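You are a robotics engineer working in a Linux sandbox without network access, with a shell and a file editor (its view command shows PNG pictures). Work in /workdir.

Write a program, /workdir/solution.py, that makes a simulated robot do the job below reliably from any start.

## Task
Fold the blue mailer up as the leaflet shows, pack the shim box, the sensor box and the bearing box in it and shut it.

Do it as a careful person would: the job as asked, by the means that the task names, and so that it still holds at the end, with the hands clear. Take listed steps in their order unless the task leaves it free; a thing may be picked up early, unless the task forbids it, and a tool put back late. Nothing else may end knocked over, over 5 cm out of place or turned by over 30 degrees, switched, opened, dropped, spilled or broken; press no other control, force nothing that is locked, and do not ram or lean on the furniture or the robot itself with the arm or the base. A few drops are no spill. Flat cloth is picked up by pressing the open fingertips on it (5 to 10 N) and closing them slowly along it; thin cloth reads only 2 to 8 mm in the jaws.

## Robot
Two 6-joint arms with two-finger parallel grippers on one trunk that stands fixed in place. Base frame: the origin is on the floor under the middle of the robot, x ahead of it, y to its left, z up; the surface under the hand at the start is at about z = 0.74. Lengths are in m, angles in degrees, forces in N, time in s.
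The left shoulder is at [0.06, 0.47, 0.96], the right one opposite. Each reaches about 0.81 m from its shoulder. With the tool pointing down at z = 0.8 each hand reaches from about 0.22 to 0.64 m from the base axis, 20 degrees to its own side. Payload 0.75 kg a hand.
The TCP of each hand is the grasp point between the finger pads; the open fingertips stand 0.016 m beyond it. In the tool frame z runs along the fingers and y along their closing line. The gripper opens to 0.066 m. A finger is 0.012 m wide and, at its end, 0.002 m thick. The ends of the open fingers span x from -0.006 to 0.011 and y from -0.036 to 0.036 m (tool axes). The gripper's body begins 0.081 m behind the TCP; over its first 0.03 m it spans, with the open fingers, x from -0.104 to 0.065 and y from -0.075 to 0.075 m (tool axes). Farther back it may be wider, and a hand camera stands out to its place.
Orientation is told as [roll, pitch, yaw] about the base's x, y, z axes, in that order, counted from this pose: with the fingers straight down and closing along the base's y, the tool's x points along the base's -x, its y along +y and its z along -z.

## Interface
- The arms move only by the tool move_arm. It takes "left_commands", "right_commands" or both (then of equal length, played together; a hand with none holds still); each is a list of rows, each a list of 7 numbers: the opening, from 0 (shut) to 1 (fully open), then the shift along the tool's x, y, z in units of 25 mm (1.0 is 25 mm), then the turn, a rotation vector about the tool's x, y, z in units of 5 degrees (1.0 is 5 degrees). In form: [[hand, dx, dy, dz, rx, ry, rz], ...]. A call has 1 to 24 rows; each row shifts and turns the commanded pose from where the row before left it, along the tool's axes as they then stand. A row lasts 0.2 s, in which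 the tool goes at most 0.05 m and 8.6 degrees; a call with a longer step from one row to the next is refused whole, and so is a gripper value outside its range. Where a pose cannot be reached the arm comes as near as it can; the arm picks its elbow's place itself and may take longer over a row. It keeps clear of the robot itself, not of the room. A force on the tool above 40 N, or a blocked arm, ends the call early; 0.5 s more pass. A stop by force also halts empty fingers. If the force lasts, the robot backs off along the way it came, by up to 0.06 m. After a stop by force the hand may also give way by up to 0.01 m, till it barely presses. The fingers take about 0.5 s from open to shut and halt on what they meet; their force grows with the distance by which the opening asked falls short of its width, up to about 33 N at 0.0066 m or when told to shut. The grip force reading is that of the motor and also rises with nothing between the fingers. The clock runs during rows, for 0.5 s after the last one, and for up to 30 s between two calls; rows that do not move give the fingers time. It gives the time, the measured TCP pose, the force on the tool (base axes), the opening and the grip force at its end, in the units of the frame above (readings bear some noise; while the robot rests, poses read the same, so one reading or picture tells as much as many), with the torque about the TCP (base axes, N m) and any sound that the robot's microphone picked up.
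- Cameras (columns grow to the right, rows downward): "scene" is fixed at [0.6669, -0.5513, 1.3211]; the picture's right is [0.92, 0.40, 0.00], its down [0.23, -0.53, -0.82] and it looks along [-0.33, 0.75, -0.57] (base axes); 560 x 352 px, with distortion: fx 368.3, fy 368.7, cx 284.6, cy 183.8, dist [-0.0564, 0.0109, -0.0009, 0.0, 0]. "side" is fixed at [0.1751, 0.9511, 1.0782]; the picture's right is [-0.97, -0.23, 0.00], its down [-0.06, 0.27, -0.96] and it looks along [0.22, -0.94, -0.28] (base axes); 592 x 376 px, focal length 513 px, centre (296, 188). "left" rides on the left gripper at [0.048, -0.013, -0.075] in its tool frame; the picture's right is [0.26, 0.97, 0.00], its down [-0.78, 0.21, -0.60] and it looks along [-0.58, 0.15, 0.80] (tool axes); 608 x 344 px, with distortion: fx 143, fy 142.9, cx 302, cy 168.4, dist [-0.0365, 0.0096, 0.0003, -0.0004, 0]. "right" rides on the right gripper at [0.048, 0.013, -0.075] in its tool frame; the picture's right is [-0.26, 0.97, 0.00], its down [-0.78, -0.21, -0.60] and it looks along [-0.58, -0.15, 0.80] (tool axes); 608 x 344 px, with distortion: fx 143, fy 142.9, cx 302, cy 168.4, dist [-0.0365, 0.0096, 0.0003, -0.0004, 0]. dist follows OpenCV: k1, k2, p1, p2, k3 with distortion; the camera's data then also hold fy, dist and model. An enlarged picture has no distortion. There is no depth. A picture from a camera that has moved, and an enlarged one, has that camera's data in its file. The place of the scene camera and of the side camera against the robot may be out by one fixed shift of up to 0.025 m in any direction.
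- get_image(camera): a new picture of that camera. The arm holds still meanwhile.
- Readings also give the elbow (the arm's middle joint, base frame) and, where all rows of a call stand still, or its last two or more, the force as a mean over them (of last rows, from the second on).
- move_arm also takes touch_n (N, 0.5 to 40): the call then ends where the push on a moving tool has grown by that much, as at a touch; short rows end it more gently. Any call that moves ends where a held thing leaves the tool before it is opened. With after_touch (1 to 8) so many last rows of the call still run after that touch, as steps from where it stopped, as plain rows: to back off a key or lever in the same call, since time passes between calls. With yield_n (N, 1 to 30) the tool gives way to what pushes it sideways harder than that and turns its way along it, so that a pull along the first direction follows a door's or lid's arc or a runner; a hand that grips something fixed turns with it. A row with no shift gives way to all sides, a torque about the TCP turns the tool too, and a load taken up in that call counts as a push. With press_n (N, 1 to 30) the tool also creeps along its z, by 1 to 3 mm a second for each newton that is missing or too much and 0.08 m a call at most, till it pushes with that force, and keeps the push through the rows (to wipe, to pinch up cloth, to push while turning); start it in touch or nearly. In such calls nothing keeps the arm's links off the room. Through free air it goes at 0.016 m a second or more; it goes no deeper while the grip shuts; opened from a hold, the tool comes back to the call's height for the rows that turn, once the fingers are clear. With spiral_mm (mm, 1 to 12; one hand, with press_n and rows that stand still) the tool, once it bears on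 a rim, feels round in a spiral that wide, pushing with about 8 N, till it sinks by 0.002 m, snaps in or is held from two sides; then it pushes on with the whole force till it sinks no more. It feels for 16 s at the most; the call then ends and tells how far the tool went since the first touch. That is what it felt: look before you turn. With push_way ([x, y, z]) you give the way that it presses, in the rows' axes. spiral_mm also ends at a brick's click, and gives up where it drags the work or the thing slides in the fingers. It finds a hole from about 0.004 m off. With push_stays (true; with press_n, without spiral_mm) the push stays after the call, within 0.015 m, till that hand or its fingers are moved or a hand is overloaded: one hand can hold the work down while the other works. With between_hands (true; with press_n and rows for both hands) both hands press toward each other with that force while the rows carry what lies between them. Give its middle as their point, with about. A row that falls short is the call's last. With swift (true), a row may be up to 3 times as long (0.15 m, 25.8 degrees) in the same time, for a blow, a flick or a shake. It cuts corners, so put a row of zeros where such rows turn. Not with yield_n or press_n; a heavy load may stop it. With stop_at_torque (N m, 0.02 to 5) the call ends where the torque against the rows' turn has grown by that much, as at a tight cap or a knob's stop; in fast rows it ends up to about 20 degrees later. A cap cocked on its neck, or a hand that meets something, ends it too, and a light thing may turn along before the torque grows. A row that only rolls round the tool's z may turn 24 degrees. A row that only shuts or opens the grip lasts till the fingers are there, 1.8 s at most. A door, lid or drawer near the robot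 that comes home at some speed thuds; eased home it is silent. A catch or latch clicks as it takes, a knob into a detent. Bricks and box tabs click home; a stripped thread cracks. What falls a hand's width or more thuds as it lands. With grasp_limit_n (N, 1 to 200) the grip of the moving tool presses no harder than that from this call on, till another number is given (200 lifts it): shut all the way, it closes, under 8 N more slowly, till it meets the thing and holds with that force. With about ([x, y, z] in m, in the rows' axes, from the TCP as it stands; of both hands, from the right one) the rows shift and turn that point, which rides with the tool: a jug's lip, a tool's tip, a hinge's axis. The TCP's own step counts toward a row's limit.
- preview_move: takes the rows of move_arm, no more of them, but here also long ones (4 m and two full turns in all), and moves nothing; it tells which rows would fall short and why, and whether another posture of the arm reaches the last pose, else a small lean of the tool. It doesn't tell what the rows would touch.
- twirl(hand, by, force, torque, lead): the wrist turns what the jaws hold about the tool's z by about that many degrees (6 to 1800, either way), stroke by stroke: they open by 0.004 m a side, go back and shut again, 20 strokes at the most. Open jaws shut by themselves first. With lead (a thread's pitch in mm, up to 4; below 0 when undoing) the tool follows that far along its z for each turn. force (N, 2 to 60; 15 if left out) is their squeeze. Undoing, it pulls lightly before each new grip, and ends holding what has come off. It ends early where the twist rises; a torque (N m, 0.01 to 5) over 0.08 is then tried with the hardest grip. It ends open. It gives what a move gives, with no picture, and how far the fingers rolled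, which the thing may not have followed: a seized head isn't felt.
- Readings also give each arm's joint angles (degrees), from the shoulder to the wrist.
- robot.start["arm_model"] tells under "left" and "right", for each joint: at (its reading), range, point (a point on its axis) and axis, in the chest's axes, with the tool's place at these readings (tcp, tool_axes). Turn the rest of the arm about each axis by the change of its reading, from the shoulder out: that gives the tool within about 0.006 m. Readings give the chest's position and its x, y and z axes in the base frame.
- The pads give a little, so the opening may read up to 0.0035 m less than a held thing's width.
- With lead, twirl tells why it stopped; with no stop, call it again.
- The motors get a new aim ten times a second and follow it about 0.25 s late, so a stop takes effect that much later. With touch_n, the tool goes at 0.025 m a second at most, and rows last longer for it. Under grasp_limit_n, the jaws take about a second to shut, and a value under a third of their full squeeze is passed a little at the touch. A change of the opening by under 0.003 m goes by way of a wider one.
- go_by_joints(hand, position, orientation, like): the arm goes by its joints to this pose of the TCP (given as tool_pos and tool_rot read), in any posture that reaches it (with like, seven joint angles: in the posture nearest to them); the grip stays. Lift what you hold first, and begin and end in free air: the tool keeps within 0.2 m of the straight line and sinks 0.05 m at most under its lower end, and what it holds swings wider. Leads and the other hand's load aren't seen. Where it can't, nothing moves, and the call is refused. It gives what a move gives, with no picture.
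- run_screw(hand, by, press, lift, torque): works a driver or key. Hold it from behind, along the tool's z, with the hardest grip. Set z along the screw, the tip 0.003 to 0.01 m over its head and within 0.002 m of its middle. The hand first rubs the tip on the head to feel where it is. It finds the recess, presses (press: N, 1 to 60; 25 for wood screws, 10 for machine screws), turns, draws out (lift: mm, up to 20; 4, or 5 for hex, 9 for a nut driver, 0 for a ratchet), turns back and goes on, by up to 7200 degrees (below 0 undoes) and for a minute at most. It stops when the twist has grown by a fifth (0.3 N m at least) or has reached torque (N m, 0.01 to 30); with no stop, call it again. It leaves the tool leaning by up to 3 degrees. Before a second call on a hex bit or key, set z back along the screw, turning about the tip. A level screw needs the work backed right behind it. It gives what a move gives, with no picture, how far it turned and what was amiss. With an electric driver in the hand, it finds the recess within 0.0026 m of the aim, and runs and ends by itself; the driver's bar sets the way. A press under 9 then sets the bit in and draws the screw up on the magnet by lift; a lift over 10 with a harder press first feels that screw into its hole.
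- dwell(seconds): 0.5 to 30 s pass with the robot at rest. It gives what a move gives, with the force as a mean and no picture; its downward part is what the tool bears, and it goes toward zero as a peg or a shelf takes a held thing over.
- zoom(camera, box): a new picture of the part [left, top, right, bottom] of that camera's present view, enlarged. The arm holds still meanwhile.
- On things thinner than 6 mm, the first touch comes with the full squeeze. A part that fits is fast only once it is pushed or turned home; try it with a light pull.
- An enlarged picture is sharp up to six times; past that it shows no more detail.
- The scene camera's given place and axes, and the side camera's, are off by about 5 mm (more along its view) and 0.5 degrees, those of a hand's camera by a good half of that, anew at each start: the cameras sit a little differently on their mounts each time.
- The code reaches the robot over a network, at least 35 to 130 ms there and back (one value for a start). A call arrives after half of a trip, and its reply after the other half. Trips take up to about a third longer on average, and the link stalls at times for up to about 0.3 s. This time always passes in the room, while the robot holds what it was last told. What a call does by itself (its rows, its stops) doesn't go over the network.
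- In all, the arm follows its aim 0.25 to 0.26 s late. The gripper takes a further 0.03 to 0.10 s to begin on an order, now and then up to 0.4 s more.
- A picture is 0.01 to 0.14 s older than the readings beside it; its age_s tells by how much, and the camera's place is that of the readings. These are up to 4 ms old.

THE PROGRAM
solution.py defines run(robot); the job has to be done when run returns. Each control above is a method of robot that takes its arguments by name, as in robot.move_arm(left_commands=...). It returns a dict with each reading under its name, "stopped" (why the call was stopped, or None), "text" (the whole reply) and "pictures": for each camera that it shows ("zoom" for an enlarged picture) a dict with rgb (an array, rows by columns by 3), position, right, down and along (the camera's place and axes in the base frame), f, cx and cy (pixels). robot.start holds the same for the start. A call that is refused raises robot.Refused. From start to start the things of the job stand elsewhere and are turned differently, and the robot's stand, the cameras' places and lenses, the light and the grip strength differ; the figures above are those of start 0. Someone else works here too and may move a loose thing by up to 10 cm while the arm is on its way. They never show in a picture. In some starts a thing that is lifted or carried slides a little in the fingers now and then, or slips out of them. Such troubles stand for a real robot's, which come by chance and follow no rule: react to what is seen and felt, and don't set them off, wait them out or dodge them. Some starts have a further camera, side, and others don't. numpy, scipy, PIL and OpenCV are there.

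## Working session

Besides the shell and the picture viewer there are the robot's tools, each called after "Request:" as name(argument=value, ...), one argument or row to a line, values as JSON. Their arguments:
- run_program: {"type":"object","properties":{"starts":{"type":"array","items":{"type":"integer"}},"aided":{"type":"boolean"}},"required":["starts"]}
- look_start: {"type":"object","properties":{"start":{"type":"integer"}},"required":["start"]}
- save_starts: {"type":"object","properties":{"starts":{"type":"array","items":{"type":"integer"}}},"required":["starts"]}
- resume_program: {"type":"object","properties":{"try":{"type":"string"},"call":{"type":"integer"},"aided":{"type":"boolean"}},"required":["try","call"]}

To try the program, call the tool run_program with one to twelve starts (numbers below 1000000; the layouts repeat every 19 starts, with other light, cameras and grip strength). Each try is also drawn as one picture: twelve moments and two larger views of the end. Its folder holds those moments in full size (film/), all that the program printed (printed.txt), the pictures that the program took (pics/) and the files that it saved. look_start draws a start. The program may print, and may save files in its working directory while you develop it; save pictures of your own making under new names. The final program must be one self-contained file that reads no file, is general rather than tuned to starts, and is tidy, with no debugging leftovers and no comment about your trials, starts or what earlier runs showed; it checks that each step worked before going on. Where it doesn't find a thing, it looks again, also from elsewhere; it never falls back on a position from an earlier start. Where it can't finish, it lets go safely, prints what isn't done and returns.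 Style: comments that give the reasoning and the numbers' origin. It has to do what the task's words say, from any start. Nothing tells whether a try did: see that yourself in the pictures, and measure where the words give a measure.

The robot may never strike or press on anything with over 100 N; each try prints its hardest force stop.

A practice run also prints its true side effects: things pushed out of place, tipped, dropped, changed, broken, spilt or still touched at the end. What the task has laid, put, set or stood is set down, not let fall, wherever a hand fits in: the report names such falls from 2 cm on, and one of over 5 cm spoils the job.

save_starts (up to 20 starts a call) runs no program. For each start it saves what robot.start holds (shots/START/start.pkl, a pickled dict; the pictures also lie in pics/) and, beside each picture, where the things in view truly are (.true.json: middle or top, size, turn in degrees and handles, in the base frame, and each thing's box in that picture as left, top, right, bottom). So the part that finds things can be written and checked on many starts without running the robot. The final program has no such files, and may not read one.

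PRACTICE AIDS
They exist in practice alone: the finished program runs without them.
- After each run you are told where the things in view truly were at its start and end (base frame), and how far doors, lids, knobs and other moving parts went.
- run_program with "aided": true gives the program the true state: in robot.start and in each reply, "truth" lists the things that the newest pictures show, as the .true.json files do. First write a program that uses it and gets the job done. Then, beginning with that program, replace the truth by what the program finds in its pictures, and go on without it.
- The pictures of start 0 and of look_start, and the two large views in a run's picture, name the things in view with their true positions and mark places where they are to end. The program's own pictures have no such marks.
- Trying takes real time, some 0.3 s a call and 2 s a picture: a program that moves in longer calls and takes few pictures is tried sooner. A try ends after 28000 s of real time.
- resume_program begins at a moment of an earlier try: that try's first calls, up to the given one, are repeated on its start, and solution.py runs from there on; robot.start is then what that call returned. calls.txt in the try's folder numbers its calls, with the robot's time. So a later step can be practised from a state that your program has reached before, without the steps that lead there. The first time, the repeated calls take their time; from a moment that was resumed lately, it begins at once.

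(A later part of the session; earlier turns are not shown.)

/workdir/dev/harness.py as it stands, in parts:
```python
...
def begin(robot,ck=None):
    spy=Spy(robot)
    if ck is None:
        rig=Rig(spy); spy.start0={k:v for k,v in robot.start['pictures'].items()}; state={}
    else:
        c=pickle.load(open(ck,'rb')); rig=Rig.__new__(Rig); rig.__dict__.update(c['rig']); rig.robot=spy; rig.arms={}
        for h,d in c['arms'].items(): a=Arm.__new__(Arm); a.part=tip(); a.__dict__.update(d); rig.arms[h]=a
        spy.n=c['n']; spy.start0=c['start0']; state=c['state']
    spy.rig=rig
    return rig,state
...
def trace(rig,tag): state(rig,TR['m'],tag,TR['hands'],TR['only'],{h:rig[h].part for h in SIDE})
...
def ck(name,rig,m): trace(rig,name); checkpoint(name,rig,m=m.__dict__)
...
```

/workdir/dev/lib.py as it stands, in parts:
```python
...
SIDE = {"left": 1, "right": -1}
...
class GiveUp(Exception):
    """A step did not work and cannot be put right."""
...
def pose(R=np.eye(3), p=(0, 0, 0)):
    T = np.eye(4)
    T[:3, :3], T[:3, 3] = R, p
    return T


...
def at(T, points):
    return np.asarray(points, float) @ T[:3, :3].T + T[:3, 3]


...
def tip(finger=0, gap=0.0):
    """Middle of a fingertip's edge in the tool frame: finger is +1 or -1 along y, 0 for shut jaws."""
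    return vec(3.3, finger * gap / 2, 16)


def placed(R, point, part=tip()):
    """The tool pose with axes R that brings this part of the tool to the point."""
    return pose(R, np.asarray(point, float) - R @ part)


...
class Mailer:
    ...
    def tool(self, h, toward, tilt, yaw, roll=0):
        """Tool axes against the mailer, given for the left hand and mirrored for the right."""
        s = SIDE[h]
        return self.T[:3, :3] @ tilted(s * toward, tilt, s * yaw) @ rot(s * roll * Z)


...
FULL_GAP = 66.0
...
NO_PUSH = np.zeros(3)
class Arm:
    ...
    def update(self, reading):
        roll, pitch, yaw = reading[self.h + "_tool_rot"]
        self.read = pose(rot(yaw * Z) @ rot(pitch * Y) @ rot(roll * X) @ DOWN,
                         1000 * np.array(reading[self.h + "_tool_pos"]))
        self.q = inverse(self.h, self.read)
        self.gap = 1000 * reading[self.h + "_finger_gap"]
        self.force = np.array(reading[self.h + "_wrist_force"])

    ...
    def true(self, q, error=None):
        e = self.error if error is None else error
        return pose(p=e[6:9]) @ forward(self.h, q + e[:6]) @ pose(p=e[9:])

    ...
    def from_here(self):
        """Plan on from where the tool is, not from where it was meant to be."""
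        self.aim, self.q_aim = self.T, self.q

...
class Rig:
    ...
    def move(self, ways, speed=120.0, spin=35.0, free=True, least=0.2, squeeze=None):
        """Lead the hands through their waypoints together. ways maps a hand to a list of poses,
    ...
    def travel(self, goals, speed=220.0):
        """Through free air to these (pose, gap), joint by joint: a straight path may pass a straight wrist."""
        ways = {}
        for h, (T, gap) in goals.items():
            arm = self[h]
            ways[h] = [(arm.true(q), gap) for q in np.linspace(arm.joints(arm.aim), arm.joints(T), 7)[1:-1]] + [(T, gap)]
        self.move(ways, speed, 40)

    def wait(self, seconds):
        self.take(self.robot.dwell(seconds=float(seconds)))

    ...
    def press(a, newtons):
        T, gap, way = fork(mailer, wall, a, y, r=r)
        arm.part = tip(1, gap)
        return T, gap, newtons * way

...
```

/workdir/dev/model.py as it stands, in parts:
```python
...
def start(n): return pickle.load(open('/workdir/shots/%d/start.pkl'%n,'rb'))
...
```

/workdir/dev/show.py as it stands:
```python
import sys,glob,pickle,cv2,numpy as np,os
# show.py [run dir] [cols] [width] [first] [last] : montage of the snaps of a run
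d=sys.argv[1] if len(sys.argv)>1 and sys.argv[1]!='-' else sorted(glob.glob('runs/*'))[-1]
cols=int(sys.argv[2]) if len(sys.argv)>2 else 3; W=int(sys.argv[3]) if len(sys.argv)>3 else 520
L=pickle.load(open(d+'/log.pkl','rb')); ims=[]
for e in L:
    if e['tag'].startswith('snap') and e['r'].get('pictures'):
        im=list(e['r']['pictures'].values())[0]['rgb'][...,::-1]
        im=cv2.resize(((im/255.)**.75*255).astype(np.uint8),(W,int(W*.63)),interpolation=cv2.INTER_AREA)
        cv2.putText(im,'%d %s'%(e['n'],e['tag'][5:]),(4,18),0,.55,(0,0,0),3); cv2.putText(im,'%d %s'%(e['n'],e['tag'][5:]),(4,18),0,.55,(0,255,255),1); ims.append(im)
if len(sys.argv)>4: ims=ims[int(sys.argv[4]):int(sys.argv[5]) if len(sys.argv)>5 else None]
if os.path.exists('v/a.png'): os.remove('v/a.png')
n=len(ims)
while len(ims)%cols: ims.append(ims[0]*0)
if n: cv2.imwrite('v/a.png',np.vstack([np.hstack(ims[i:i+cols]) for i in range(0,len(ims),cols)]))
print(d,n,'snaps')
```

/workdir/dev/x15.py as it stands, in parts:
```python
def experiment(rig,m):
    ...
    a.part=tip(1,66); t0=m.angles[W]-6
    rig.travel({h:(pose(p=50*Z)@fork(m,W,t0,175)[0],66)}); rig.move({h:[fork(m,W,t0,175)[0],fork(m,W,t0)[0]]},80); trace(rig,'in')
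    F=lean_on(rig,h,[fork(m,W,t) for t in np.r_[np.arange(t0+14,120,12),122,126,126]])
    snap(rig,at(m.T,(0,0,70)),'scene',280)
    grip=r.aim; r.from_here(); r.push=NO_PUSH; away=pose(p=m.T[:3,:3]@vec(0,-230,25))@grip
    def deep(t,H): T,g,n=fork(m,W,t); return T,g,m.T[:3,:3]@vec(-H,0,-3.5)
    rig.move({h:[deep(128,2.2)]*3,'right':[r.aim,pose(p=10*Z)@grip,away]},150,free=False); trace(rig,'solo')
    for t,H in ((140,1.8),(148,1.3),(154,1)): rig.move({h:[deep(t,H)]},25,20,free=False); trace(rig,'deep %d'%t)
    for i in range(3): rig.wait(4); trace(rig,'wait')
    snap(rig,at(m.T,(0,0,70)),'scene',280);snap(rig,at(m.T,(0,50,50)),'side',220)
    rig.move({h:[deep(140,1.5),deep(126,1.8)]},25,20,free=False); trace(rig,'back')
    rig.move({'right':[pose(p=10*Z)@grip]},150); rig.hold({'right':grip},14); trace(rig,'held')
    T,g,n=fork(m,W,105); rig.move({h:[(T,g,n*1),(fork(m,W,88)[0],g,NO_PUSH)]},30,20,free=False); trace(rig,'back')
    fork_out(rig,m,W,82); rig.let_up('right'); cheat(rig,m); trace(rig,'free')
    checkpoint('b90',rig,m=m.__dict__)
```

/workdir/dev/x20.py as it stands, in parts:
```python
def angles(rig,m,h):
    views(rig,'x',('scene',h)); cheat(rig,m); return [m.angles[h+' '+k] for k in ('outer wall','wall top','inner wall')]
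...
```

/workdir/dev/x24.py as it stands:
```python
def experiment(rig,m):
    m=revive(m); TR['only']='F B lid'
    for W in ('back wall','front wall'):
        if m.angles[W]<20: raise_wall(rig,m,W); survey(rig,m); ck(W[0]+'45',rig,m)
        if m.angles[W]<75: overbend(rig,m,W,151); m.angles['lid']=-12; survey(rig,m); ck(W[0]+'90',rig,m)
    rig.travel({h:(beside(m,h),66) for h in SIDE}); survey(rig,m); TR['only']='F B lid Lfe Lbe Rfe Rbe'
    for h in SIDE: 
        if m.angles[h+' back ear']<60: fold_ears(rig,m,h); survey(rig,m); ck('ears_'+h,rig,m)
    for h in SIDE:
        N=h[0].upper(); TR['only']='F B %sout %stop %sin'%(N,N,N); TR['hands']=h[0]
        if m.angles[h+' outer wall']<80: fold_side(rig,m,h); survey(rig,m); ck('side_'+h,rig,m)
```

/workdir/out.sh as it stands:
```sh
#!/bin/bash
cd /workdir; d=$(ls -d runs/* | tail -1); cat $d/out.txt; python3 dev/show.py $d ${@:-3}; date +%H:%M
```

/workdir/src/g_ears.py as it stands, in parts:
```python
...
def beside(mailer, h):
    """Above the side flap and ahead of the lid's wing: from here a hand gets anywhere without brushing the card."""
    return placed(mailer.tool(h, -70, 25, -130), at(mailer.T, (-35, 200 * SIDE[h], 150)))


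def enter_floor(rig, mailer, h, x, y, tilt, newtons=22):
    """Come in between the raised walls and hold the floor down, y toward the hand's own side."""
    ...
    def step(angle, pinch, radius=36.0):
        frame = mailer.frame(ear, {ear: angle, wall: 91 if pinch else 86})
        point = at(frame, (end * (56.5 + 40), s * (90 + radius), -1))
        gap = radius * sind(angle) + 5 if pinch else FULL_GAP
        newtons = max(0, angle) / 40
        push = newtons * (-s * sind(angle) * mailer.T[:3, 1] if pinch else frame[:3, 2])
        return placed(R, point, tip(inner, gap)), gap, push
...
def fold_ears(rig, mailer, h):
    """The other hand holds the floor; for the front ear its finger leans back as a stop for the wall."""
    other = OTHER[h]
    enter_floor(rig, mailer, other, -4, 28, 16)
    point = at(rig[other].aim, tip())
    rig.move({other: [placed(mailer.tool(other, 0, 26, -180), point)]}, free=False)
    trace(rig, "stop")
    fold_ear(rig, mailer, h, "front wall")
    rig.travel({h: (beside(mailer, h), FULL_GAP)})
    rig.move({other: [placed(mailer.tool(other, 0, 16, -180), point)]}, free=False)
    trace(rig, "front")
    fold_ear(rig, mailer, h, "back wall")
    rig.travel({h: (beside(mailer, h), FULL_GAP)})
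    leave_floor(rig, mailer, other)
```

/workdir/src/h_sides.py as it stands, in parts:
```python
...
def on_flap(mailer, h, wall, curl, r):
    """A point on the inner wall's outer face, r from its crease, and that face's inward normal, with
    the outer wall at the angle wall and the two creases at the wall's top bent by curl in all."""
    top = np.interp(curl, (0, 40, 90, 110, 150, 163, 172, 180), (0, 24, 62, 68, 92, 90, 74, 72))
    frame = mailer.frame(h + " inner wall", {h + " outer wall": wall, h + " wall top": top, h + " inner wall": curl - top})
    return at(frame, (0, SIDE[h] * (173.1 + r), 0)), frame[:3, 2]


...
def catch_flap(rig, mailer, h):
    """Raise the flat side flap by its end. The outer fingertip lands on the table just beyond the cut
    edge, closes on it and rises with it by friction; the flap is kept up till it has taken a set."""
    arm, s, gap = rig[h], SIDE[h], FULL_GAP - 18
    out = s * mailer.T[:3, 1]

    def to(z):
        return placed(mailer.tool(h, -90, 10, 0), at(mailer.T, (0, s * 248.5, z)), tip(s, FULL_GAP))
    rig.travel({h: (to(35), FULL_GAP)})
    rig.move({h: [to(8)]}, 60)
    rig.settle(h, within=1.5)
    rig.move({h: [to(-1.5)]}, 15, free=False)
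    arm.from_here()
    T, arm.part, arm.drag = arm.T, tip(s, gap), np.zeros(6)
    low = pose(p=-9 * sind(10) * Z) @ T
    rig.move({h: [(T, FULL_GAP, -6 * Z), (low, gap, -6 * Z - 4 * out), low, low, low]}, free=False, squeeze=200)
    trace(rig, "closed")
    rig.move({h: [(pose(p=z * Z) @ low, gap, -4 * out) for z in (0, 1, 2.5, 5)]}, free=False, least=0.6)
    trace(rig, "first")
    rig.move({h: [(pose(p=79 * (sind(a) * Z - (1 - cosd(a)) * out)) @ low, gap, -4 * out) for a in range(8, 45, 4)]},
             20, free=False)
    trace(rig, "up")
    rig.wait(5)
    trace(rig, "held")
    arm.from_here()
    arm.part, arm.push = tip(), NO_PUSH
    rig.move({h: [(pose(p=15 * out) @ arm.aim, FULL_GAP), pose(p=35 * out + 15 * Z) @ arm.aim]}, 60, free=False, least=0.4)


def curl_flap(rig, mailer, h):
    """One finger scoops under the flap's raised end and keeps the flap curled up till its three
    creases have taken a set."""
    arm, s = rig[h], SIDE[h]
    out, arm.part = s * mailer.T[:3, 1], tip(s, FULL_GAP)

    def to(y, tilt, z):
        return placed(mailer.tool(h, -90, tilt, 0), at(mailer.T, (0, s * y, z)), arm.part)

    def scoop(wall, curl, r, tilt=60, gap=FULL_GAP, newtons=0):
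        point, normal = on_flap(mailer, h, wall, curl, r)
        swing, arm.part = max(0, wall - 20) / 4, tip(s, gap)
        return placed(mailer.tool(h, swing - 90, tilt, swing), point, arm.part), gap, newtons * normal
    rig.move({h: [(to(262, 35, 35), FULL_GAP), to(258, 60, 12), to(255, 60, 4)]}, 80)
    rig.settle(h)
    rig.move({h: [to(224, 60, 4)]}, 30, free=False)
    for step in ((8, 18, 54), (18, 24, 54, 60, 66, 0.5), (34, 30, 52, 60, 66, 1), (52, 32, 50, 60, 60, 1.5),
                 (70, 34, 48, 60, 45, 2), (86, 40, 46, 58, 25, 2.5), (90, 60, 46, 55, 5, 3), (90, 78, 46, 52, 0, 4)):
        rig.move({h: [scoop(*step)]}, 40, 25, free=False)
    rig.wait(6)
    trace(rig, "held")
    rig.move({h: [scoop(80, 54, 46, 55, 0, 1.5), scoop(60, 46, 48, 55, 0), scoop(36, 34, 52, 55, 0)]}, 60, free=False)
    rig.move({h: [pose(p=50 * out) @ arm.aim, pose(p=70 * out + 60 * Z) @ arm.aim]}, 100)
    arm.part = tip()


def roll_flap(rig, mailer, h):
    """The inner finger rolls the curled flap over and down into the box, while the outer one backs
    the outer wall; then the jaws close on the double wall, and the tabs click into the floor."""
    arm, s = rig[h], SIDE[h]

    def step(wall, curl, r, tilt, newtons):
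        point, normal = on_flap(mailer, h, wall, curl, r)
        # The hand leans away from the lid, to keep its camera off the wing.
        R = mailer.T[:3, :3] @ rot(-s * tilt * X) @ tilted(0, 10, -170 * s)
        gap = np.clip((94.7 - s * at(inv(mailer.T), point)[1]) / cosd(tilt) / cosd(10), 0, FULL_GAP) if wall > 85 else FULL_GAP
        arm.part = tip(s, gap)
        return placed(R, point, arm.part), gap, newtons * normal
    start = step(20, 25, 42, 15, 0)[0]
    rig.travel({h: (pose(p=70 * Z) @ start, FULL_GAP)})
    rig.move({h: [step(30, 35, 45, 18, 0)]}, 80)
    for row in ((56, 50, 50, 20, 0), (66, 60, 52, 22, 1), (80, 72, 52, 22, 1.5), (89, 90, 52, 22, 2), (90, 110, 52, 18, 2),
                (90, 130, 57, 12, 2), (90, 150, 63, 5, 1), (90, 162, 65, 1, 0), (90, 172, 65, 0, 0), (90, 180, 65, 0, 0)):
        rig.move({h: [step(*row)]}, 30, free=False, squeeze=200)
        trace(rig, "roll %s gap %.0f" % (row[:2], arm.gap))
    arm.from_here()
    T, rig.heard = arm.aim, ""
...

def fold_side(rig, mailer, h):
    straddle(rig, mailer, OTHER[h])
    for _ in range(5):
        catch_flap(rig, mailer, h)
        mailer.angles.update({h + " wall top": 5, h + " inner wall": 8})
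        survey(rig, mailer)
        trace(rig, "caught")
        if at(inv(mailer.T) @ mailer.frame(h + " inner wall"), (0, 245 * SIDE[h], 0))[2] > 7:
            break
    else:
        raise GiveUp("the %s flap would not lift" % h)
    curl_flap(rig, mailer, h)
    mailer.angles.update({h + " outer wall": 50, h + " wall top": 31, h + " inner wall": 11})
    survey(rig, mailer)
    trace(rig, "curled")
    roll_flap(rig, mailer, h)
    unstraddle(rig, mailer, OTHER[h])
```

```bash
cd /workdir && ./out.sh
```

```text
stop t349 l[-34 198 155] e[-1 2 -5] r[-4 -30 5] e[1 1 0] M(431,-7,0 y-3 t0) F=85 B=79 lid=-16 Lfe=-13 Lbe=-18 Rfe=-13 Rbe=-21
start t358 l[-119 131 42] e[1 0 -2] r[-4 -30 5] e[1 1 -1] M(431,-7,0 y-3 t0) F=85 B=79 lid=-16 Lfe=-13 Rfe=-13 Rbe=-21
swept t362 l[-28 82 43] e[4 5 0] r[-4 -30 5] e[1 1 -1] M(430,-7,0 y-3 t0) F=83 B=79 Lfe=110 Lbe=-18 Rfe=-13 Rbe=-21
held gap 8 t372 l[-59 55 40] e[1 0 2] r[-4 -29 5] e[0 3 -1] M(433,-10,0 y-5 t0) F=84 B=79 lid=-16 Lfe=172 Lbe=-18 Rfe=-13 Rbe=-21
front t386 l[-44 201 152] e[-1 0 -2] r[-4 -29 4] e[0 3 0] M(432,-10,0 y-5 t0) F=82 B=79 lid=-16 Lfe=102 Lbe=-18 Rfe=-13 Rbe=-20
start t391 l[119 140 37] e[1 0 0] r[-4 -29 4] e[0 3 1] M(432,-10,0 y-5 t0) F=82 B=80 Lfe=102 Lbe=-18 Rfe=-13 Rbe=-20
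swept t395 l[19 87 45] e[-1 3 -1] r[-4 -29 4] e[0 3 1] M(432,-10,0 y-5 t0) F=82 B=88 Lfe=102 Lbe=100 Rfe=-13 Rbe=-20
   [234] TEXT stopped in row 13 (left hand): the held thing left the tool; the commanded pose is now the measured one
held gap 8 t407 l[53 64 41] e[-3 -5 0] r[-4 -29 4] e[0 3 0] M(432,-10,0 y-5 t0) F=82 B=92 lid=-16 Lfe=102 Lbe=172 Rfe=-13 Rbe=-20
ears_left t421 l[-41 203 149] e[1 0 1] r[-29 -196 152] e[-1 -1 -2] M(430,-11,0 y-4 t0) Lfe=102 Rfe=-13 Rbe=-20
CHECKPOINT ears_left call 245 t=421
stop t430 l[-4 28 6] e[1 0 0] r[-31 -196 152] e[0 0 -2] M(431,-12,0 y-4 t0) F=82 B=85 lid=-16 Lfe=102 Lbe=103 Rfe=-13
start t439 l[-4 28 6] e[1 0 0] r[-117 -130 41] e[-2 0 -1] M(431,-12,0 y-4 t0) F=82 B=85 lid=-16 Lfe=102 Lbe=103 Rfe=-13
swept t443 l[-4 28 6] e[1 0 0] r[-28 -83 43] e[4 -3 1] M(431,-12,0 y-4 t0) F=84 B=85 Lfe=102 Lbe=103 Rfe=113 Rbe=-20
held gap 8 t454 l[-4 28 6] e[1 -2 0] r[-57 -55 39] e[0 2 2] M(432,-10,0 y-3 t0) F=84 B=84 lid=-16 Lfe=102 Lbe=103 Rfe=172 Rbe=-20
front t468 l[-3 28 5] e[0 -2 1] r[-43 -200 151] e[0 0 -1] M(432,-10,0 y-3 t0) F=82 B=84 lid=-16 Lfe=102 Lbe=103 Rfe=102 Rbe=-20
start t473 l[-3 28 5] e[0 -2 1] r[122 -135 38] e[2 0 0] M(432,-10,0 y-3 t0) F=82 B=85 Lfe=102 Lbe=102 Rfe=102 Rbe=-21
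swept t477 l[-3 28 5] e[0 -1 1] r[21 -85 45] e[-2 -2 -1] M(432,-10,0 y-3 t0) F=82 B=89 lid=-16 Lfe=102 Lbe=102 Rfe=102 Rbe=104
held gap 8 t488 l[-3 28 5] e[1 -1 1] r[56 -58 40] e[-5 2 1] M(432,-10,0 y-3 t0) F=82 B=89 lid=-16 Lfe=102 Lbe=102 Rfe=102 Rbe=172
ears_right t502 l[-31 201 153] e[-2 -1 -3] r[-41 -198 149] e[2 -2 1] M(431,-11,0 y-3 t0) Lfe=102 Rfe=102 Rbe=102
CHECKPOINT ears_right call 276 t=502
closed t518 l[-1 243 1] e[-1 -3 0] M(433,-10,0 y-3 t0) F=82 B=86 Lout=0 Ltop=0 Lin=0
first t521 l[-1 242 3] e[0 -3 3] M(432,-10,0 y-3 t0) F=82 B=86 Lout=1 Ltop=0 Lin=0
up t526 l[-1 213 61] e[-2 5 -5] M(433,-11,0 y-4 t0) F=82 B=86 Lout=0 Ltop=12 Lin=43
held t532 l[-1 210 63] e[-2 9 -8] M(433,-11,0 y-4 t0) F=82 B=86 Lout=0 Ltop=12 Lin=47
caught t533 l[1 221 83] e[-1 0 0] M(433,-11,0 y-4 t0) F=82 B=86 Lout=0 Ltop=-1 Lin=22
held t560 l[-2 41 85] e[2 2 5] M(432,-11,0 y-4 t0) F=82 B=86 Lout=91 Ltop=12 Lin=76
curled t565 l[2 247 159] e[-2 -1 -1] M(432,-11,0 y-4 t0) F=82 B=86 Ltop=2 Lin=43
roll (56, 50) gap 66 t575 l[2 121 118] e[-2 1 -1] M(432,-11,0 y-4 t0) F=82 Lout=62 Ltop=2 Lin=43
roll (66, 60) gap 66 t577 l[1 89 118] e[-1 3 -1] M(432,-11,0 y-4 t0) F=82 Lout=76 Ltop=2 Lin=47
roll (80, 72) gap 66 t579 l[1 54 106] e[-1 2 -1] M(432,-11,0 y-4 t0) F=82 Lout=90 Ltop=5 Lin=56
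roll (89, 90) gap 66 t581 l[1 38 81] e[-1 -2 -1] M(432,-11,0 y-4 t0) F=82 Lout=91 Ltop=11 Lin=81
roll (90, 110) gap 61 t582 l[1 39 61] e[-1 -2 0] M(432,-11,0 y-4 t0) F=82 B=86 Lout=90 Ltop=11 Lin=102
roll (90, 130) gap 56 t584 l[2 44 39] e[-2 -2 1] M(432,-11,0 y-4 t0) F=82 B=86 Lout=89 Ltop=9 Lin=124
roll (90, 150) gap 42 t585 l[4 54 24] e[-4 0 -3] M(432,-11,0 y-4 t0) F=82 B=86 Lout=90 Ltop=14 Lin=135
   [321] TEXT stopped in row 2 (left hand): the held thing left the tool; the commanded pose is now the measured one
roll (90, 162) gap 29 t587 l[0 66 15] e[0 0 -2] M(432,-12,0 y-4 t0) F=82 B=86 Lout=90 Ltop=35 Lin=128
   [323] TEXT stopped in row 1 (left hand): the held thing left the tool; the commanded pose is now the measured one
roll (90, 172) gap 18 t590 l[-4 77 10] e[2 -1 2] M(433,-11,0 y-4 t0) F=82 B=86 Lout=90 Ltop=51 Lin=123
roll (90, 180) gap 11 t590 l[-5 84 10] e[-1 1 1] M(435,-12,0 y-5 t0) F=82 B=86 Lout=90 Ltop=58 Lin=122
down gap 11 t592 l[-4 85 8] e[0 0 -1] M(435,-12,0 y-5 t0) F=82 B=86 Lout=90 Ltop=60 Lin=120
down gap 11 t593 l[-4 85 5] e[0 0 -1] M(435,-12,0 y-5 t0) F=82 Lout=90 Ltop=61 Lin=119
down gap 10 t594 l[-4 85 4] e[0 0 -3] M(435,-12,0 y-5 t0) F=82 Lout=90 Ltop=61 Lin=119
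side_left t606 l[-44 197 151] e[0 0 -1] M(436,-10,0 y-5 t0) Lout=51 Ltop=32 Lin=73
CHECKPOINT side_left call 338 t=606
closed t622 r[-3 -203 4] e[0 -1 0] M(436,-47,1 y-5 t1) Rout=-2 Rtop=0 Rin=1
first t625 r[-10 -193 7] e[7 -11 1] M(436,-47,2 y-5 t1) Rout=-2 Rtop=1 Rin=1
up t630 r[-10 -171 58] e[6 -11 0] M(436,-47,2 y-5 t1) Rout=-2 Rtop=1 Rin=1
held t636 r[-9 -170 60] e[6 -12 -2] M(436,-47,2 y-5 t1) Rout=-2 Rtop=1 Rin=1
caught t637 r[-10 -181 79] e[1 0 1] M(436,-47,2 y-5 t1) Rout=-2 Rtop=1 Rin=1
closed t644 r[0 -244 1] e[-1 3 0] M(436,-46,4 y-5 t2) F=84 Rout=-3 Rtop=-1 Rin=-1
first t647 r[1 -243 3] e[1 2 3] M(435,-46,5 y-5 t3) F=84 Rout=-3 Rtop=-3 Rin=-2
up t652 r[0 -228 57] e[0 -4 -1] M(437,-33,45 y-5 t29) F=83 B=83 Rout=-48 Rtop=6 Rin=7
held t657 r[0 -226 58] e[0 -7 -2] M(437,-32,47 y-5 t30) F=83 B=83 Rout=-50 Rtop=6 Rin=8
caught t659 r[0 -226 77] e[-1 0 1] M(436,-44,14 y-5 t9) F=83 B=83 Rout=-20 Rtop=1 Rin=1
closed t665 r[-1 -241 1] e[0 1 0] M(436,-44,14 y-5 t8) F=83 B=83 Rout=-22 Rtop=3 Rin=4
first t668 r[-4 -235 6] e[4 -7 0] M(436,-44,18 y-5 t11) F=83 Rout=-27 Rtop=2 Rin=3
up t672 r[-6 -205 56] e[5 -13 0] M(436,-44,17 y-5 t10) Rout=-24 Rtop=2 Rin=2
held t678 r[-5 -204 58] e[4 -13 -2] M(436,-45,17 y-5 t10) Rout=-24 Rtop=2 Rin=2
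caught t680 r[-3 -217 77] e[-1 1 1] M(436,-45,17 y-5 t10) F=83 Rout=-24 Rtop=2 Rin=2
closed t687 r[0 -239 1] e[0 1 0] M(436,-45,17 y-5 t10) F=82 B=83 Rout=-28 Rtop=5 Rin=6
first t690 r[0 -236 5] e[2 -3 1] M(435,-43,22 y-5 t13) F=82 B=83 Rout=-36 Rtop=7 Rin=8
up t695 r[-3 -203 56] e[4 -12 0] M(435,-45,15 y-5 t9) Rout=-21 Rtop=0 Rin=0
held t700 r[-2 -202 57] e[3 -13 -2] M(435,-45,15 y-5 t9) Rout=-21 Rtop=0 Rin=0
caught t702 r[-2 -213 76] e[0 -1 1] M(435,-45,15 y-5 t9) F=82 Rout=-21 Rtop=0 Rin=0
closed t708 r[-1 -240 1] e[-1 1 0] M(435,-45,15 y-5 t9) F=82 B=83 Rout=-25 Rtop=4 Rin=5
first t711 r[-1 -236 6] e[1 -4 0] M(435,-44,22 y-5 t14) F=82 B=83 Rout=-35 Rtop=7 Rin=8
up t715 r[-5 -204 57] e[5 -12 -1] M(435,-45,17 y-5 t10) Rout=-22 Rtop=0 Rin=0
held t721 r[-4 -203 59] e[4 -13 -3] M(435,-45,17 y-5 t10) Rout=-22 Rtop=0 Rin=0
caught t722 r[-1 -214 80] e[-2 -1 -1] M(435,-45,17 y-5 t10) F=82 Rout=-22 Rtop=0 Rin=0
Traceback (most recent call last):
  File "solution.py", line 1141, in run
    try: experiment(rig,**state)
         ~~~~~~~~~~^^^^^^^^^^^^^
  File "solution.py", line 1208, in experiment
    if m.angles[h+' outer wall']<80: fold_side(rig,m,h); survey(rig,m); ck('side_'+h,rig,m)
                                     ~~~~~~~~~^^^^^^^^^
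  File "solution.py", line 1079, in fold_side
    raise GiveUp("the %s flap would not lift" % h)
<run_path>.GiveUp: the right flap would not lift

runs/067_start1 0 snaps
13:54
```

```bash
cd /workdir && stat -c '%y %n' solution.py runs/067_start1/solution.py runs/067_start1/out.txt runs/067_start1/ck_*.pkl runs/067_start1/film.png runs/066_start1/solution.py runs/066_start1/ck_*.pkl runs/066_start1/film.png | cut -c12-19,36-; ls --time-style=full-iso -l runs/067_start1/pics | awk '{print $7,$9}' | cut -c1-8,19- | grep png | head -30 | tr '\n' ' '; cat build.sh
```

```text
13:38:31 solution.py
13:38:51 runs/067_start1/solution.py
13:54:05 runs/067_start1/out.txt
13:44:43 runs/067_start1/ck_ears_left.pkl
13:47:03 runs/067_start1/ck_ears_right.pkl
13:50:24 runs/067_start1/ck_side_left.pkl
00:00:00 runs/067_start1/film.png
13:18:37 runs/066_start1/solution.py
13:26:18 runs/066_start1/ck_ears_left.pkl
13:29:07 runs/066_start1/ck_ears_right.pkl
13:21:09 runs/066_start1/ck_f45.pkl
13:23:28 runs/066_start1/ck_f90.pkl
00:00:00 runs/066_start1/film.png
00:00:00 251_right.png 00:00:00 254_scene.png 00:00:00 255_left.png 00:00:00 256_right.png 00:00:00 289_scene.png 00:00:00 290_left.png 00:00:00 291_right.png 00:00:00 323_scene.png 00:00:00 324_left.png 00:00:00 325_right.png 00:00:00 340_scene.png 00:00:00 341_left.png 00:00:00 342_right.png 00:00:00 360_scene.png 00:00:00 361_left.png 00:00:00 362_right.png 00:00:00 388_scene.png 00:00:00 389_left.png 00:00:00 390_right.png 00:00:00 404_scene.png 00:00:00 405_left.png 00:00:00 406_right.png 00:00:00 416_scene.png 00:00:00 417_left.png 00:00:00 418_right.png 00:00:00 427_scene.png 00:00:00 428_left.png 00:00:00 429_right.png 00:00:00 440_scene.png 00:00:00 441_left.png #!/bin/bash
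# usage: build.sh dev/experiment.py [checkpoint path]
cd /workdir; cat src/*.py dev/harness.py $1 > solution.py
if [ -n "$2" ]; then echo "CK='/workdir/$2'" >> solution.py; python3 -c "import pickle;print('resume at call',pickle.load(open('$2','rb'))['n'])"; else echo "CK=None" >> solution.py; fi
cat src/*.py > dev/lib.py; python3 -m py_compile solution.py
python3 dev/dry.py
```

```bash
cd /workdir && python3 - <<'E'
p='src/h_sides.py'; s=open(p).read()
s=s.replace("(0, 40, 90, 110, 150, 163, 172, 180), (0, 24, 62, 68, 92, 90, 74, 72)","(0, 40, 90, 110, 150, 163, 172, 180), (0, 14, 58, 72, 88, 88, 74, 72)")
s=s.replace("for a in range(8, 45, 4)]","for a in range(8, 33, 4)]").replace("    rig.wait(5)\n    trace(rig, \"held\")","    rig.wait(4)\n    trace(rig, \"held\")")
s=s.replace('''    trace(rig, "closed")
''','').replace('''    trace(rig, "first")
''','').replace('''    trace(rig, "up")
''','')
s=s.replace('''    for step in ((8, 18, 54), (18, 24, 54, 60, 66, 0.5), (34, 30, 52, 60, 66, 1), (52, 32, 50, 60, 60, 1.5),
                 (70, 34, 48, 60, 45, 2), (86, 40, 46, 58, 25, 2.5), (90, 60, 46, 55, 5, 3), (90, 78, 46, 52, 0, 4)):
        rig.move({h: [scoop(*step)]}, 40, 25, free=False)
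    rig.wait(6)''','''    rig.move({h: [scoop(*step) for step in (
        (8, 18, 54), (18, 24, 54, 60, 66, 0.5), (34, 30, 52, 60, 66, 1), (52, 32, 50, 60, 60, 1.5),
        (70, 34, 48, 60, 45, 2), (86, 40, 46, 58, 25, 2.5), (90, 46, 46, 55, 5, 3))]}, 45, 25, free=False)
    rig.wait(5)''')
s=s.replace("[scoop(80, 54, 46, 55, 0, 1.5), scoop(60, 46, 48, 55, 0), scoop(36, 34, 52, 55, 0)]","[scoop(76, 38, 46, 55, 0, 1.5), scoop(56, 32, 48, 55, 0), scoop(36, 24, 52, 55, 0)]")
a=s.index('    start = step(20, 25'); b=s.index('def fold_side')
s=s[:a]+'''    start = step(20, 20, 36, 15, 0)[0]
    rig.travel({h: (pose(p=70 * Z) @ start, FULL_GAP)})
    rig.move({h: [step(32, 22, 34, 18, 0)]}, 80)
    # Pushed close to the top and stroked toward its end, the flap bends at the outer of the two top creases.
    for row in ((56, 28, 24, 20, 0.5), (76, 34, 17, 22, 1.5), (90, 44, 14, 22, 3), (90, 66, 15, 22, 4), (90, 90, 18, 22, 5),
                (90, 110, 24, 20, 4), (90, 130, 40, 14, 2), (90, 150, 58, 5, 1), (90, 162, 65, 1, 0), (90, 172, 65, 0, 0),
                (90, 180, 65, 0, 0)):
        rig.move({h: [step(*row)]}, 30, free=False, squeeze=200)
        trace(rig, "roll %s gap %.0f" % (row[:2], arm.gap))
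    arm.from_here()
    T, rig.heard = arm.aim, ""
    for squeeze in (10, 20, 200):
        rig.move({h: [(T, 0)] * 3}, free=False, squeeze=squeeze)
        rig.move({h: [(pose(p=-drop * Z) @ T, 0, -min(squeeze, 20) * 0.8 * Z) for drop in (2, 5, 8, 8)]}, 20, free=False, least=0.4)
        trace(rig, "down gap %.0f" % arm.gap)
        if "click" in rig.heard:
            break
        T = pose(p=3 * Z) @ T
        rig.move({h: [(arm.aim, 15, NO_PUSH)] * 2 + [T]}, 20, free=False)
    arm.from_here()
    arm.part = tip()
    rig.move({h: [(arm.aim, 26, NO_PUSH)] * 3}, free=False, squeeze=200)
    mailer.angles.update({h + " outer wall": 90, h + " wall top": 82, h + " inner wall": 98})
    rig.move({h: [pose(p=mailer.T[:3, :3] @ (-12, 0, 100)) @ arm.aim]}, 60)
    rig.travel({h: (beside(mailer, h), FULL_GAP)})
    return "click" in rig.heard


'''+s[b:]
s=s.replace('''    roll_flap(rig, mailer, h)
    unstraddle''','''    if not roll_flap(rig, mailer, h):
        raise GiveUp("the tabs of the %s wall did not click" % h)
    unstraddle''').replace('''h + " wall top": 31, h + " inner wall": 11})''','''h + " wall top": 6, h + " inner wall": 20})''')
s=s.replace('''    trace(rig, "curled")
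''','''    ck("curled_" + h, rig, mailer)
''')
open(p,'w').write(s)
p='src/g_ears.py'; s=open(p).read()
s=s.replace('''    point = at(rig[other].aim, tip())
    rig.move({other: [placed(mailer.tool(other, 0, 26, -180), point)]}, free=False)
    trace(rig, "stop")
''','').replace('''    rig.move({other: [placed(mailer.tool(other, 0, 16, -180), point)]}, free=False)
''','').replace("enter_floor(rig, mailer, other, -4, 28, 16)","enter_floor(rig, mailer, other, -4, 28, 19)")
open(p,'w').write(s)
p='dev/harness.py'; s=open(p).read()
s=s.replace('''        c=pickle.load(open(ck,'rb')); rig''','''        c=min((pickle.load(open(k,'rb')) for k in ck.split(',')),key=lambda c:sum(np.linalg.norm(c['arms'][h]['read'][:3,3]-1000*np.array(robot.start[h+'_tool_pos'])) for h in SIDE)); rig''')
open(p,'w').write(s)
E
./build.sh dev/x24.py runs/067_start1/ck_ears_right.pkl
```

```text
resume at call 276
Traceback (most recent call last):
  File "solution.py", line 1141, in run
    try: experiment(rig,**state)
         ~~~~~~~~~~^^^^^^^^^^^^^
  File "solution.py", line 1208, in experiment
    if m.angles[h+' outer wall']<80: fold_side(rig,m,h); survey(rig,m); ck('side_'+h,rig,m)
                                     ~~~~~~~~~^^^^^^^^^
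  File "solution.py", line 1084, in fold_side
    raise GiveUp("the tabs of the %s wall did not click" % h)
x.GiveUp: the tabs of the left wall did not click


dry: 89 s straddle:966 r tip-1/floor -2; roll_flap:1047 l rail/o_rail 8; roll_flap:1063 l f+1/Lfe 2
```

Request:
resume_program(
  try="067_start1",
  call=276,
  aided=true,
)

```text
start 1: the program ran to its end; ended at 620 s after 68 calls; force stops 0; side effects: spares box is still touched; picture: runs/068_start1/film.png
truly, at the start (base frame, m): blue mailer middle [0.298, -0.024, 0.741], turned -61.0 degrees; shim box middle [0.337, 0.45, 0.748], turned 135.0 degrees; blue mailer inside top [0.301, -0.022, 0.743], turned -61.0 degrees; sensor box middle [0.496, 0.313, 0.748], turned 99.0 degrees; bearing box middle [0.226, -0.379, 0.748], turned 143.0 degrees; blue mailer left lid wing middle [0.407, 0.16, 0.741], turned to 0.0 degrees (shut 90.0, open 0.0); blue mailer left back ear middle [0.323, 0.121, 0.741], turned to 0.0 degrees (shut 90.0, open 0.0); blue mailer right outer wall middle [0.36, -0.138, 0.741], turned to -0.0 degrees (shut 90.0, open 0.0); blue mailer right wall top middle [0.379, -0.173, 0.741], turned to 0.0 degrees (shut 90.0, open 0.0); blue mailer right front ear middle [0.272, -0.169, 0.741], turned to -0.0 degrees (shut 90.0, open 0.0); blue mailer right back ear middle [0.433, -0.081, 0.741], turned to 0.0 degrees (shut 90.0, open 0.0); blue mailer left inner wall middle [0.198, 0.16, 0.741], turned to 0.0 degrees (shut 90.0, open 0.0); blue mailer right inner wall middle [0.398, -0.207, 0.741], turned to 0.0 degrees (shut 90.0, open 0.0); blue mailer front wall middle [0.216, -0.068, 0.741], turned to -0.0 degrees (shut 90.0, open 0.0); blue mailer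 left wall top middle [0.216, 0.125, 0.741], turned to 0.0 degrees (shut 90.0, open 0.0); blue mailer back wall middle [0.379, 0.021, 0.741], turned to -0.0 degrees (shut 90.0, open 0.0)
truly, at the end (base frame, m): blue mailer middle [0.429, -0.011, 0.741], turned -92.0 degrees; shim box middle [0.337, 0.45, 0.748], turned 135.0 degrees; blue mailer inside top [0.433, -0.011, 0.743], turned -92.0 degrees; sensor box middle [0.529, 0.213, 0.748], turned 90.0 degrees; bearing box middle [0.226, -0.379, 0.748], turned 143.0 degrees; blue mailer right front ear middle [0.39, -0.094, 0.779], turned to 102.2 degrees (shut 90.0, open 0.0); blue mailer right outer wall middle [0.424, -0.141, 0.742], turned to 0.4 degrees (shut 90.0, open 0.0); blue mailer right back ear middle [0.461, -0.097, 0.779], turned to 102.2 degrees (shut 90.0, open 0.0); blue mailer right wall top middle [0.422, -0.18, 0.742], turned to -0.1 degrees (shut 90.0, open 0.0); blue mailer front wall middle [0.368, -0.008, 0.777], turned to 82.9 degrees (shut 90.0, open 0.0); blue mailer right inner wall middle [0.421, -0.22, 0.742], turned to -0.1 degrees (shut 90.0, open 0.0); blue mailer back wall middle [0.489, -0.013, 0.778], turned to 84.5 degrees (shut 90.0, open 0.0); blue mailer right lid wing middle [0.507, -0.123, 0.865], turned to 1.2 degrees (shut 90.0, open 0.0); blue mailer left wall top middle [0.433, 0.079, 0.815], turned to 74.0 degrees (shut 90.0, open 0.0); blue mailer left lid wing middle [0.517, 0.095, 0.865], turned to 1.0 degrees (shut 90.0, open 0.0); blue mailer lid middle [0.513, -0.014, 0.865], turned to -15.6 degrees (shut 90.0, open 0.0)
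truly, parts that move: blue mailer left lid wing turns from 90 (shut) to 0 (open) degrees: 0 at the start, 0 to 3.6 on the way, 1 at the end; blue mailer left back ear turns from 90 (shut) to 0 (open) degrees: 0 at the start, -18.3 to 172 on the way, 89.5 at the end; blue mailer right outer wall turns from 90 (shut) to 0 (open) degrees: -0 at the start, -0 to 0.4 on the way, 0.4 at the end; blue mailer right wall top turns from 90 (shut) to 0 (open) degrees: 0 at the start, -0.1 to 0.1 on the way, -0.1 at the end; blue mailer right front ear turns from 90 (shut) to 0 (open) degrees: -0 at the start, -13.3 to 172 on the way, 102.2 at the end; blue mailer right back ear turns from 90 (shut) to 0 (open) degrees: 0 at the start, -21.1 to 172 on the way, 102.2 at the end; blue mailer left inner wall turns from 90 (shut) to 0 (open) degrees: 0 at the start, 0 to 110.2 on the way, 105.2 at the end; blue mailer right inner wall turns from 90 (shut) to 0 (open) degrees: 0 at the start, -0.1 to 0 on the way, -0.1 at the end
```

```bash
cd /workdir && ./out.sh
```

```text
held t532 l[-7 212 45] e[6 17 -2] M(432,-11,0 y-3 t0) F=82 B=86 Lout=1 Ltop=-1 Lin=0
caught t534 l[-6 225 65] e[-1 -2 -1] M(432,-11,0 y-3 t0) F=82 B=86 Lout=1 Ltop=-1 Lin=0
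held t550 l[0 228 47] e[-1 1 -4] M(432,-11,0 y-4 t0) F=82 B=86 Lout=0 Ltop=15 Lin=24
caught t552 l[0 241 66] e[0 -2 0] M(432,-11,0 y-4 t0) F=82 B=86 Lout=0 Ltop=-1 Lin=8
held t570 l[-3 53 114] e[3 6 0] M(432,-11,0 y-4 t0) Lout=91 Ltop=23 Lin=27
curled_left t575 l[1 253 156] e[-1 1 -2] M(432,-11,0 y-4 t0) F=82 B=86 Ltop=10 Lin=13
CHECKPOINT curled_left call 318 t=575
roll (56, 28) gap 66 t584 l[1 140 93] e[0 1 -1] M(432,-11,0 y-4 t0) F=82 B=86 Lout=65 Ltop=10 Lin=13
roll (76, 34) gap 66 t586 l[0 104 99] e[0 3 -3] M(432,-11,0 y-4 t0) F=82 Lout=81 Ltop=11 Lin=14
roll (90, 44) gap 13 t588 l[-2 84 91] e[2 -1 1] M(432,-11,0 y-4 t0) F=82 Lout=92 Ltop=21 Lin=20
roll (90, 66) gap 20 t589 l[0 76 87] e[0 0 0] M(432,-11,0 y-4 t0) F=82 Lout=92 Ltop=39 Lin=24
roll (90, 90) gap 28 t590 l[1 71 79] e[-1 -1 0] M(432,-11,0 y-4 t0) F=82 Lout=92 Ltop=65 Lin=24
roll (90, 110) gap 34 t591 l[3 66 72] e[-3 -2 -2] M(432,-11,0 y-4 t0) F=82 Lout=92 Ltop=78 Lin=27
roll (90, 130) gap 42 t593 l[4 57 52] e[-4 -2 -1] M(432,-11,0 y-4 t0) F=82 B=85 Lout=88 Ltop=76 Lin=57
roll (90, 150) gap 38 t594 l[5 58 29] e[-5 -2 -3] M(432,-11,0 y-4 t0) F=82 B=85 Lout=89 Ltop=83 Lin=70
roll (90, 162) gap 28 t596 l[4 66 17] e[-4 -1 -3] M(432,-11,0 y-4 t0) F=83 B=85 Lout=89 Ltop=82 Lin=82
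   [330] TEXT stopped in row 1 (left hand): the held thing left the tool; the commanded pose is now the measured one
roll (90, 172) gap 20 t598 l[-2 78 10] e[1 -1 2] M(433,-12,0 y-4 t0) F=83 B=85 Lout=90 Ltop=69 Lin=110
roll (90, 180) gap 11 t599 l[-3 85 9] e[3 2 2] M(432,-12,0 y-4 t0) F=83 B=84 Lout=90 Ltop=70 Lin=110
down gap 10 t602 l[-3 84 5] e[0 0 -3] M(432,-12,0 y-3 t0) F=83 B=84 Lout=90 Ltop=74 Lin=106
down gap 10 t608 l[-6 84 5] e[5 0 0] M(430,-11,0 y-3 t0) F=83 Lout=90 Ltop=77 Lin=103
down gap 9 t613 l[-4 84 9] e[6 -1 -2] M(429,-11,0 y-2 t0) F=83 B=84 Lout=90 Ltop=76 Lin=104
Traceback (most recent call last):
  File "solution.py", line 1141, in run
    try: experiment(rig,**state)
         ~~~~~~~~~~^^^^^^^^^^^^^
  File "solution.py", line 1208, in experiment
    if m.angles[h+' outer wall']<80: fold_side(rig,m,h); survey(rig,m); ck('side_'+h,rig,m)
                                     ~~~~~~~~~^^^^^^^^^
  File "solution.py", line 1084, in fold_side
    raise GiveUp("the tabs of the %s wall did not click" % h)
<run_path>.GiveUp: the tabs of the left wall did not click

runs/068_start1 0 snaps
14:07
```

```bash
cd /workdir
python3 - <<'E'
import json,glob
for f in glob.glob('/workdir/shots/1/pics/*scene.true.json'):
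    for t in json.load(open(f))['things']:
        if 'box' in t['name'] or 'inside' in t['name']: print(t)
E
cat src/b_camera.py
```

```text
{'name': 'shim box', 'centre': [0.337, 0.45, 0.748], 'size': [0.09, 0.052, 0.016], 'yaw': 135.0, 'tilt': 0, 'foot_top_z': [0.74, 0.756], 'box': [254, 120, 282, 135]}
{'name': 'blue mailer inside', 'top': [0.301, -0.022, 0.743], 'size': [0.142, 0.086], 'yaw': -61.0}
{'name': 'sensor box', 'centre': [0.496, 0.313, 0.748], 'size': [0.1, 0.046, 0.017], 'yaw': 99.0, 'tilt': 0, 'foot_top_z': [0.74, 0.757], 'box': [308, 131, 332, 150]}
{'name': 'bearing box', 'centre': [0.226, -0.379, 0.748], 'size': [0.075, 0.05, 0.016], 'yaw': 143.0, 'tilt': 0, 'foot_top_z': [0.74, 0.756], 'box': [271, 312, 316, 352]}

# ---------------------------------------------------------------- cameras

def mount(h):
    """The hand camera's nominal pose in the tool frame (mean of the camera data against the tool pose)."""
    along = unit((-0.577, 0.1528 * SIDE[h], 0.8024))
    right = unit(np.cross(along, Z))
    right *= np.sign(right[1])
    return pose(np.array([right, np.cross(along, right), along]).T, (48, -12.7 * SIDE[h], -74.5))


class View:
    """A picture with its lens and the camera's pose T (x right, y down, z along the view)."""

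    def __init__(self, picture):
        self.rgb = np.asarray(picture["rgb"])
        self.f = vec(picture["f"], picture.get("fy", picture["f"]))
        self.centre = vec(picture["cx"], picture["cy"])
        self.dist = np.asarray(picture.get("dist", np.zeros(5)), float)
        axes = np.array([picture["right"], picture["down"], picture["along"]], float).T
        self.T = pose(rot(rotvec(axes)), 1000 * np.asarray(picture["position"], float))
        self.size = vec(*self.rgb.shape[1::-1])

    def project(self, points, T=None):
        d = at(inv(self.T if T is None else T), points)
        x, y = [d[..., k] / np.maximum(d[..., 2], 1) for k in (0, 1)]
        k1, k2, p1, p2, k3 = self.dist
        r = np.minimum(x * x + y * y, 9)
        bent = np.stack([x * k + 2 * p1 * x * y + p2 * (r + 2 * x * x),
                         y * k + p1 * (r + 2 * y * y) + 2 * p2 * x * y], -1)
        return self.centre + self.f * bent

    def within(self, px, margin=3):
        return ((px > margin) & (px < self.size - 1 - margin)).all(-1)

    def sample(self, px):
        """Red, green and blue at these pixels."""
        return [map_coordinates(self.rgb[..., c], [px[..., 1], px[..., 0]], np.float32, order=1, mode="nearest")
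                for c in range(3)]

    def across(self, points, tangents, outward, T=None):
        """Pixels of points on edges, with the edges' outward normals in the picture."""
        px = self.project(points, T)
        d = self.project(points + 0.1 * tangents, T) - px
        n = np.c_[-d[:, 1], d[:, 0]] / (np.linalg.norm(d, axis=1)[:, None] + 1e-12)
        out = self.project(points + 0.1 * outward, T) - px
        return px, n * np.sign((out * n).sum(1))[:, None]

    def from_above(self, grid):
        """The colours that the picture shows at a grid of points; black where they are out of view."""
        px = self.project(grid).astype(np.float32)
        px[at(inv(self.T), grid)[..., 2] < 20] = -9
        return cv2.remap(self.rgb, px[..., 0], px[..., 1], cv2.INTER_LINEAR).astype(np.float32)


def steepest(level, allowed, steps, reach, least):
    """Offset of the strongest rise along each profile, to a fraction of a pixel, and whether there is one."""
    rise = np.zeros_like(level)
    rise[:, 2:-2] = level[:, 4:] - level[:, :-4]
    score = np.where(allowed, rise, 0) * np.exp(-0.8 * (steps / reach) ** 2)
    rows = np.arange(len(level))[:, None]
    best = np.clip(score.argmax(1), 4, len(steps) - 5)[:, None]
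    near = best + np.arange(-3, 4)
    weight = np.maximum(rise[rows, near] - 0.4 * rise[rows, best], 0)
    return (weight * steps[near]).sum(1) / (weight.sum(1) + 1e-9), score[rows, best][:, 0] > least


def refine(errors, x, spread, scale, rounds=4):
    """Robust Gauss-Newton fit of x (prior: zero, give or take spread); returns x and its information."""
    for _ in range(rounds):
        r = errors(x)
        J = np.array([(errors(x + 1e-3 * e) - r) / 1e-3 for e in np.eye(len(x))]).T
        weight = (1 + (r / scale) ** 2) ** -1.5 / (2 * scale) ** 2
        info = J.T @ (J * weight[:, None]) + np.diag(spread ** -2.0)
        x = x - np.linalg.solve(info, J.T @ (weight * r) + x / spread ** 2)
    return x, info


# Corners of the +y fingertip when shut, triangulated from hand pictures at several openings:
# the two ends of the chisel edge, the outer corner, and points up the outer and the far inner edge.
FINGER = np.array([[8, 0.1, 16], [-1.4, 0, 15.7], [8.1, 2.4, 16], [15.7, 17.1, -20], [-14.1, 3.5, -20]])


def finger_edges(gap):
    rows = [np.array([FINGER[a] + t * (FINGER[b] - FINGER[a]) + Y * gap / 2, unit(FINGER[b] - FINGER[a]), out])
            * (1, side, 1)
            for side in (1, -1)
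            for a, b, count, out in ((0, 1, 4, (0, -1, 1)), (2, 3, 10, (1, 1, 1)), (1, 4, 10, (-1, -1, 1)))
            for t in (np.arange(count) + 0.7) / (count + 0.4)]
    return np.array(rows).transpose(1, 0, 2)


def find_mount(h, views, gap):
    """The camera's true pose in the tool frame, from the outline of the open black fingers."""
    points, tangents, outward = finger_edges(gap)
    x = np.zeros(6)
    for reach in (10, 6, 3, 2):
        found = []
        for view in views:
            px, n = view.across(points, tangents, outward, mount(h) @ nudge(x))
            steps = np.arange(-reach - 3, reach + 3.1, 0.5)
            level = np.max(view.sample(px[:, None] + steps[:, None] * n[:, None]), axis=0)
            allowed = np.zeros(level.shape, bool)
            allowed[:, 6:-6] = (level[:, :-12] < 0.6 * level[:, 12:]) & (level[:, 12:] > 80)
            offset, ok = steepest(level, allowed, steps, 2 * reach, 15)
            found.append((points[ok], (px + offset[:, None] * n)[ok], n[ok]))
        P, seen, n = map(np.concatenate, zip(*found))
        x, _ = refine(lambda x: ((views[0].project(P, mount(h) @ nudge(x)) - seen) * n).sum(1),
                      x, vec(3, 3, 5, 0.2, 0.2, 0.2), max(0.4, reach / 4))
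    return mount(h) @ nudge(x)
```

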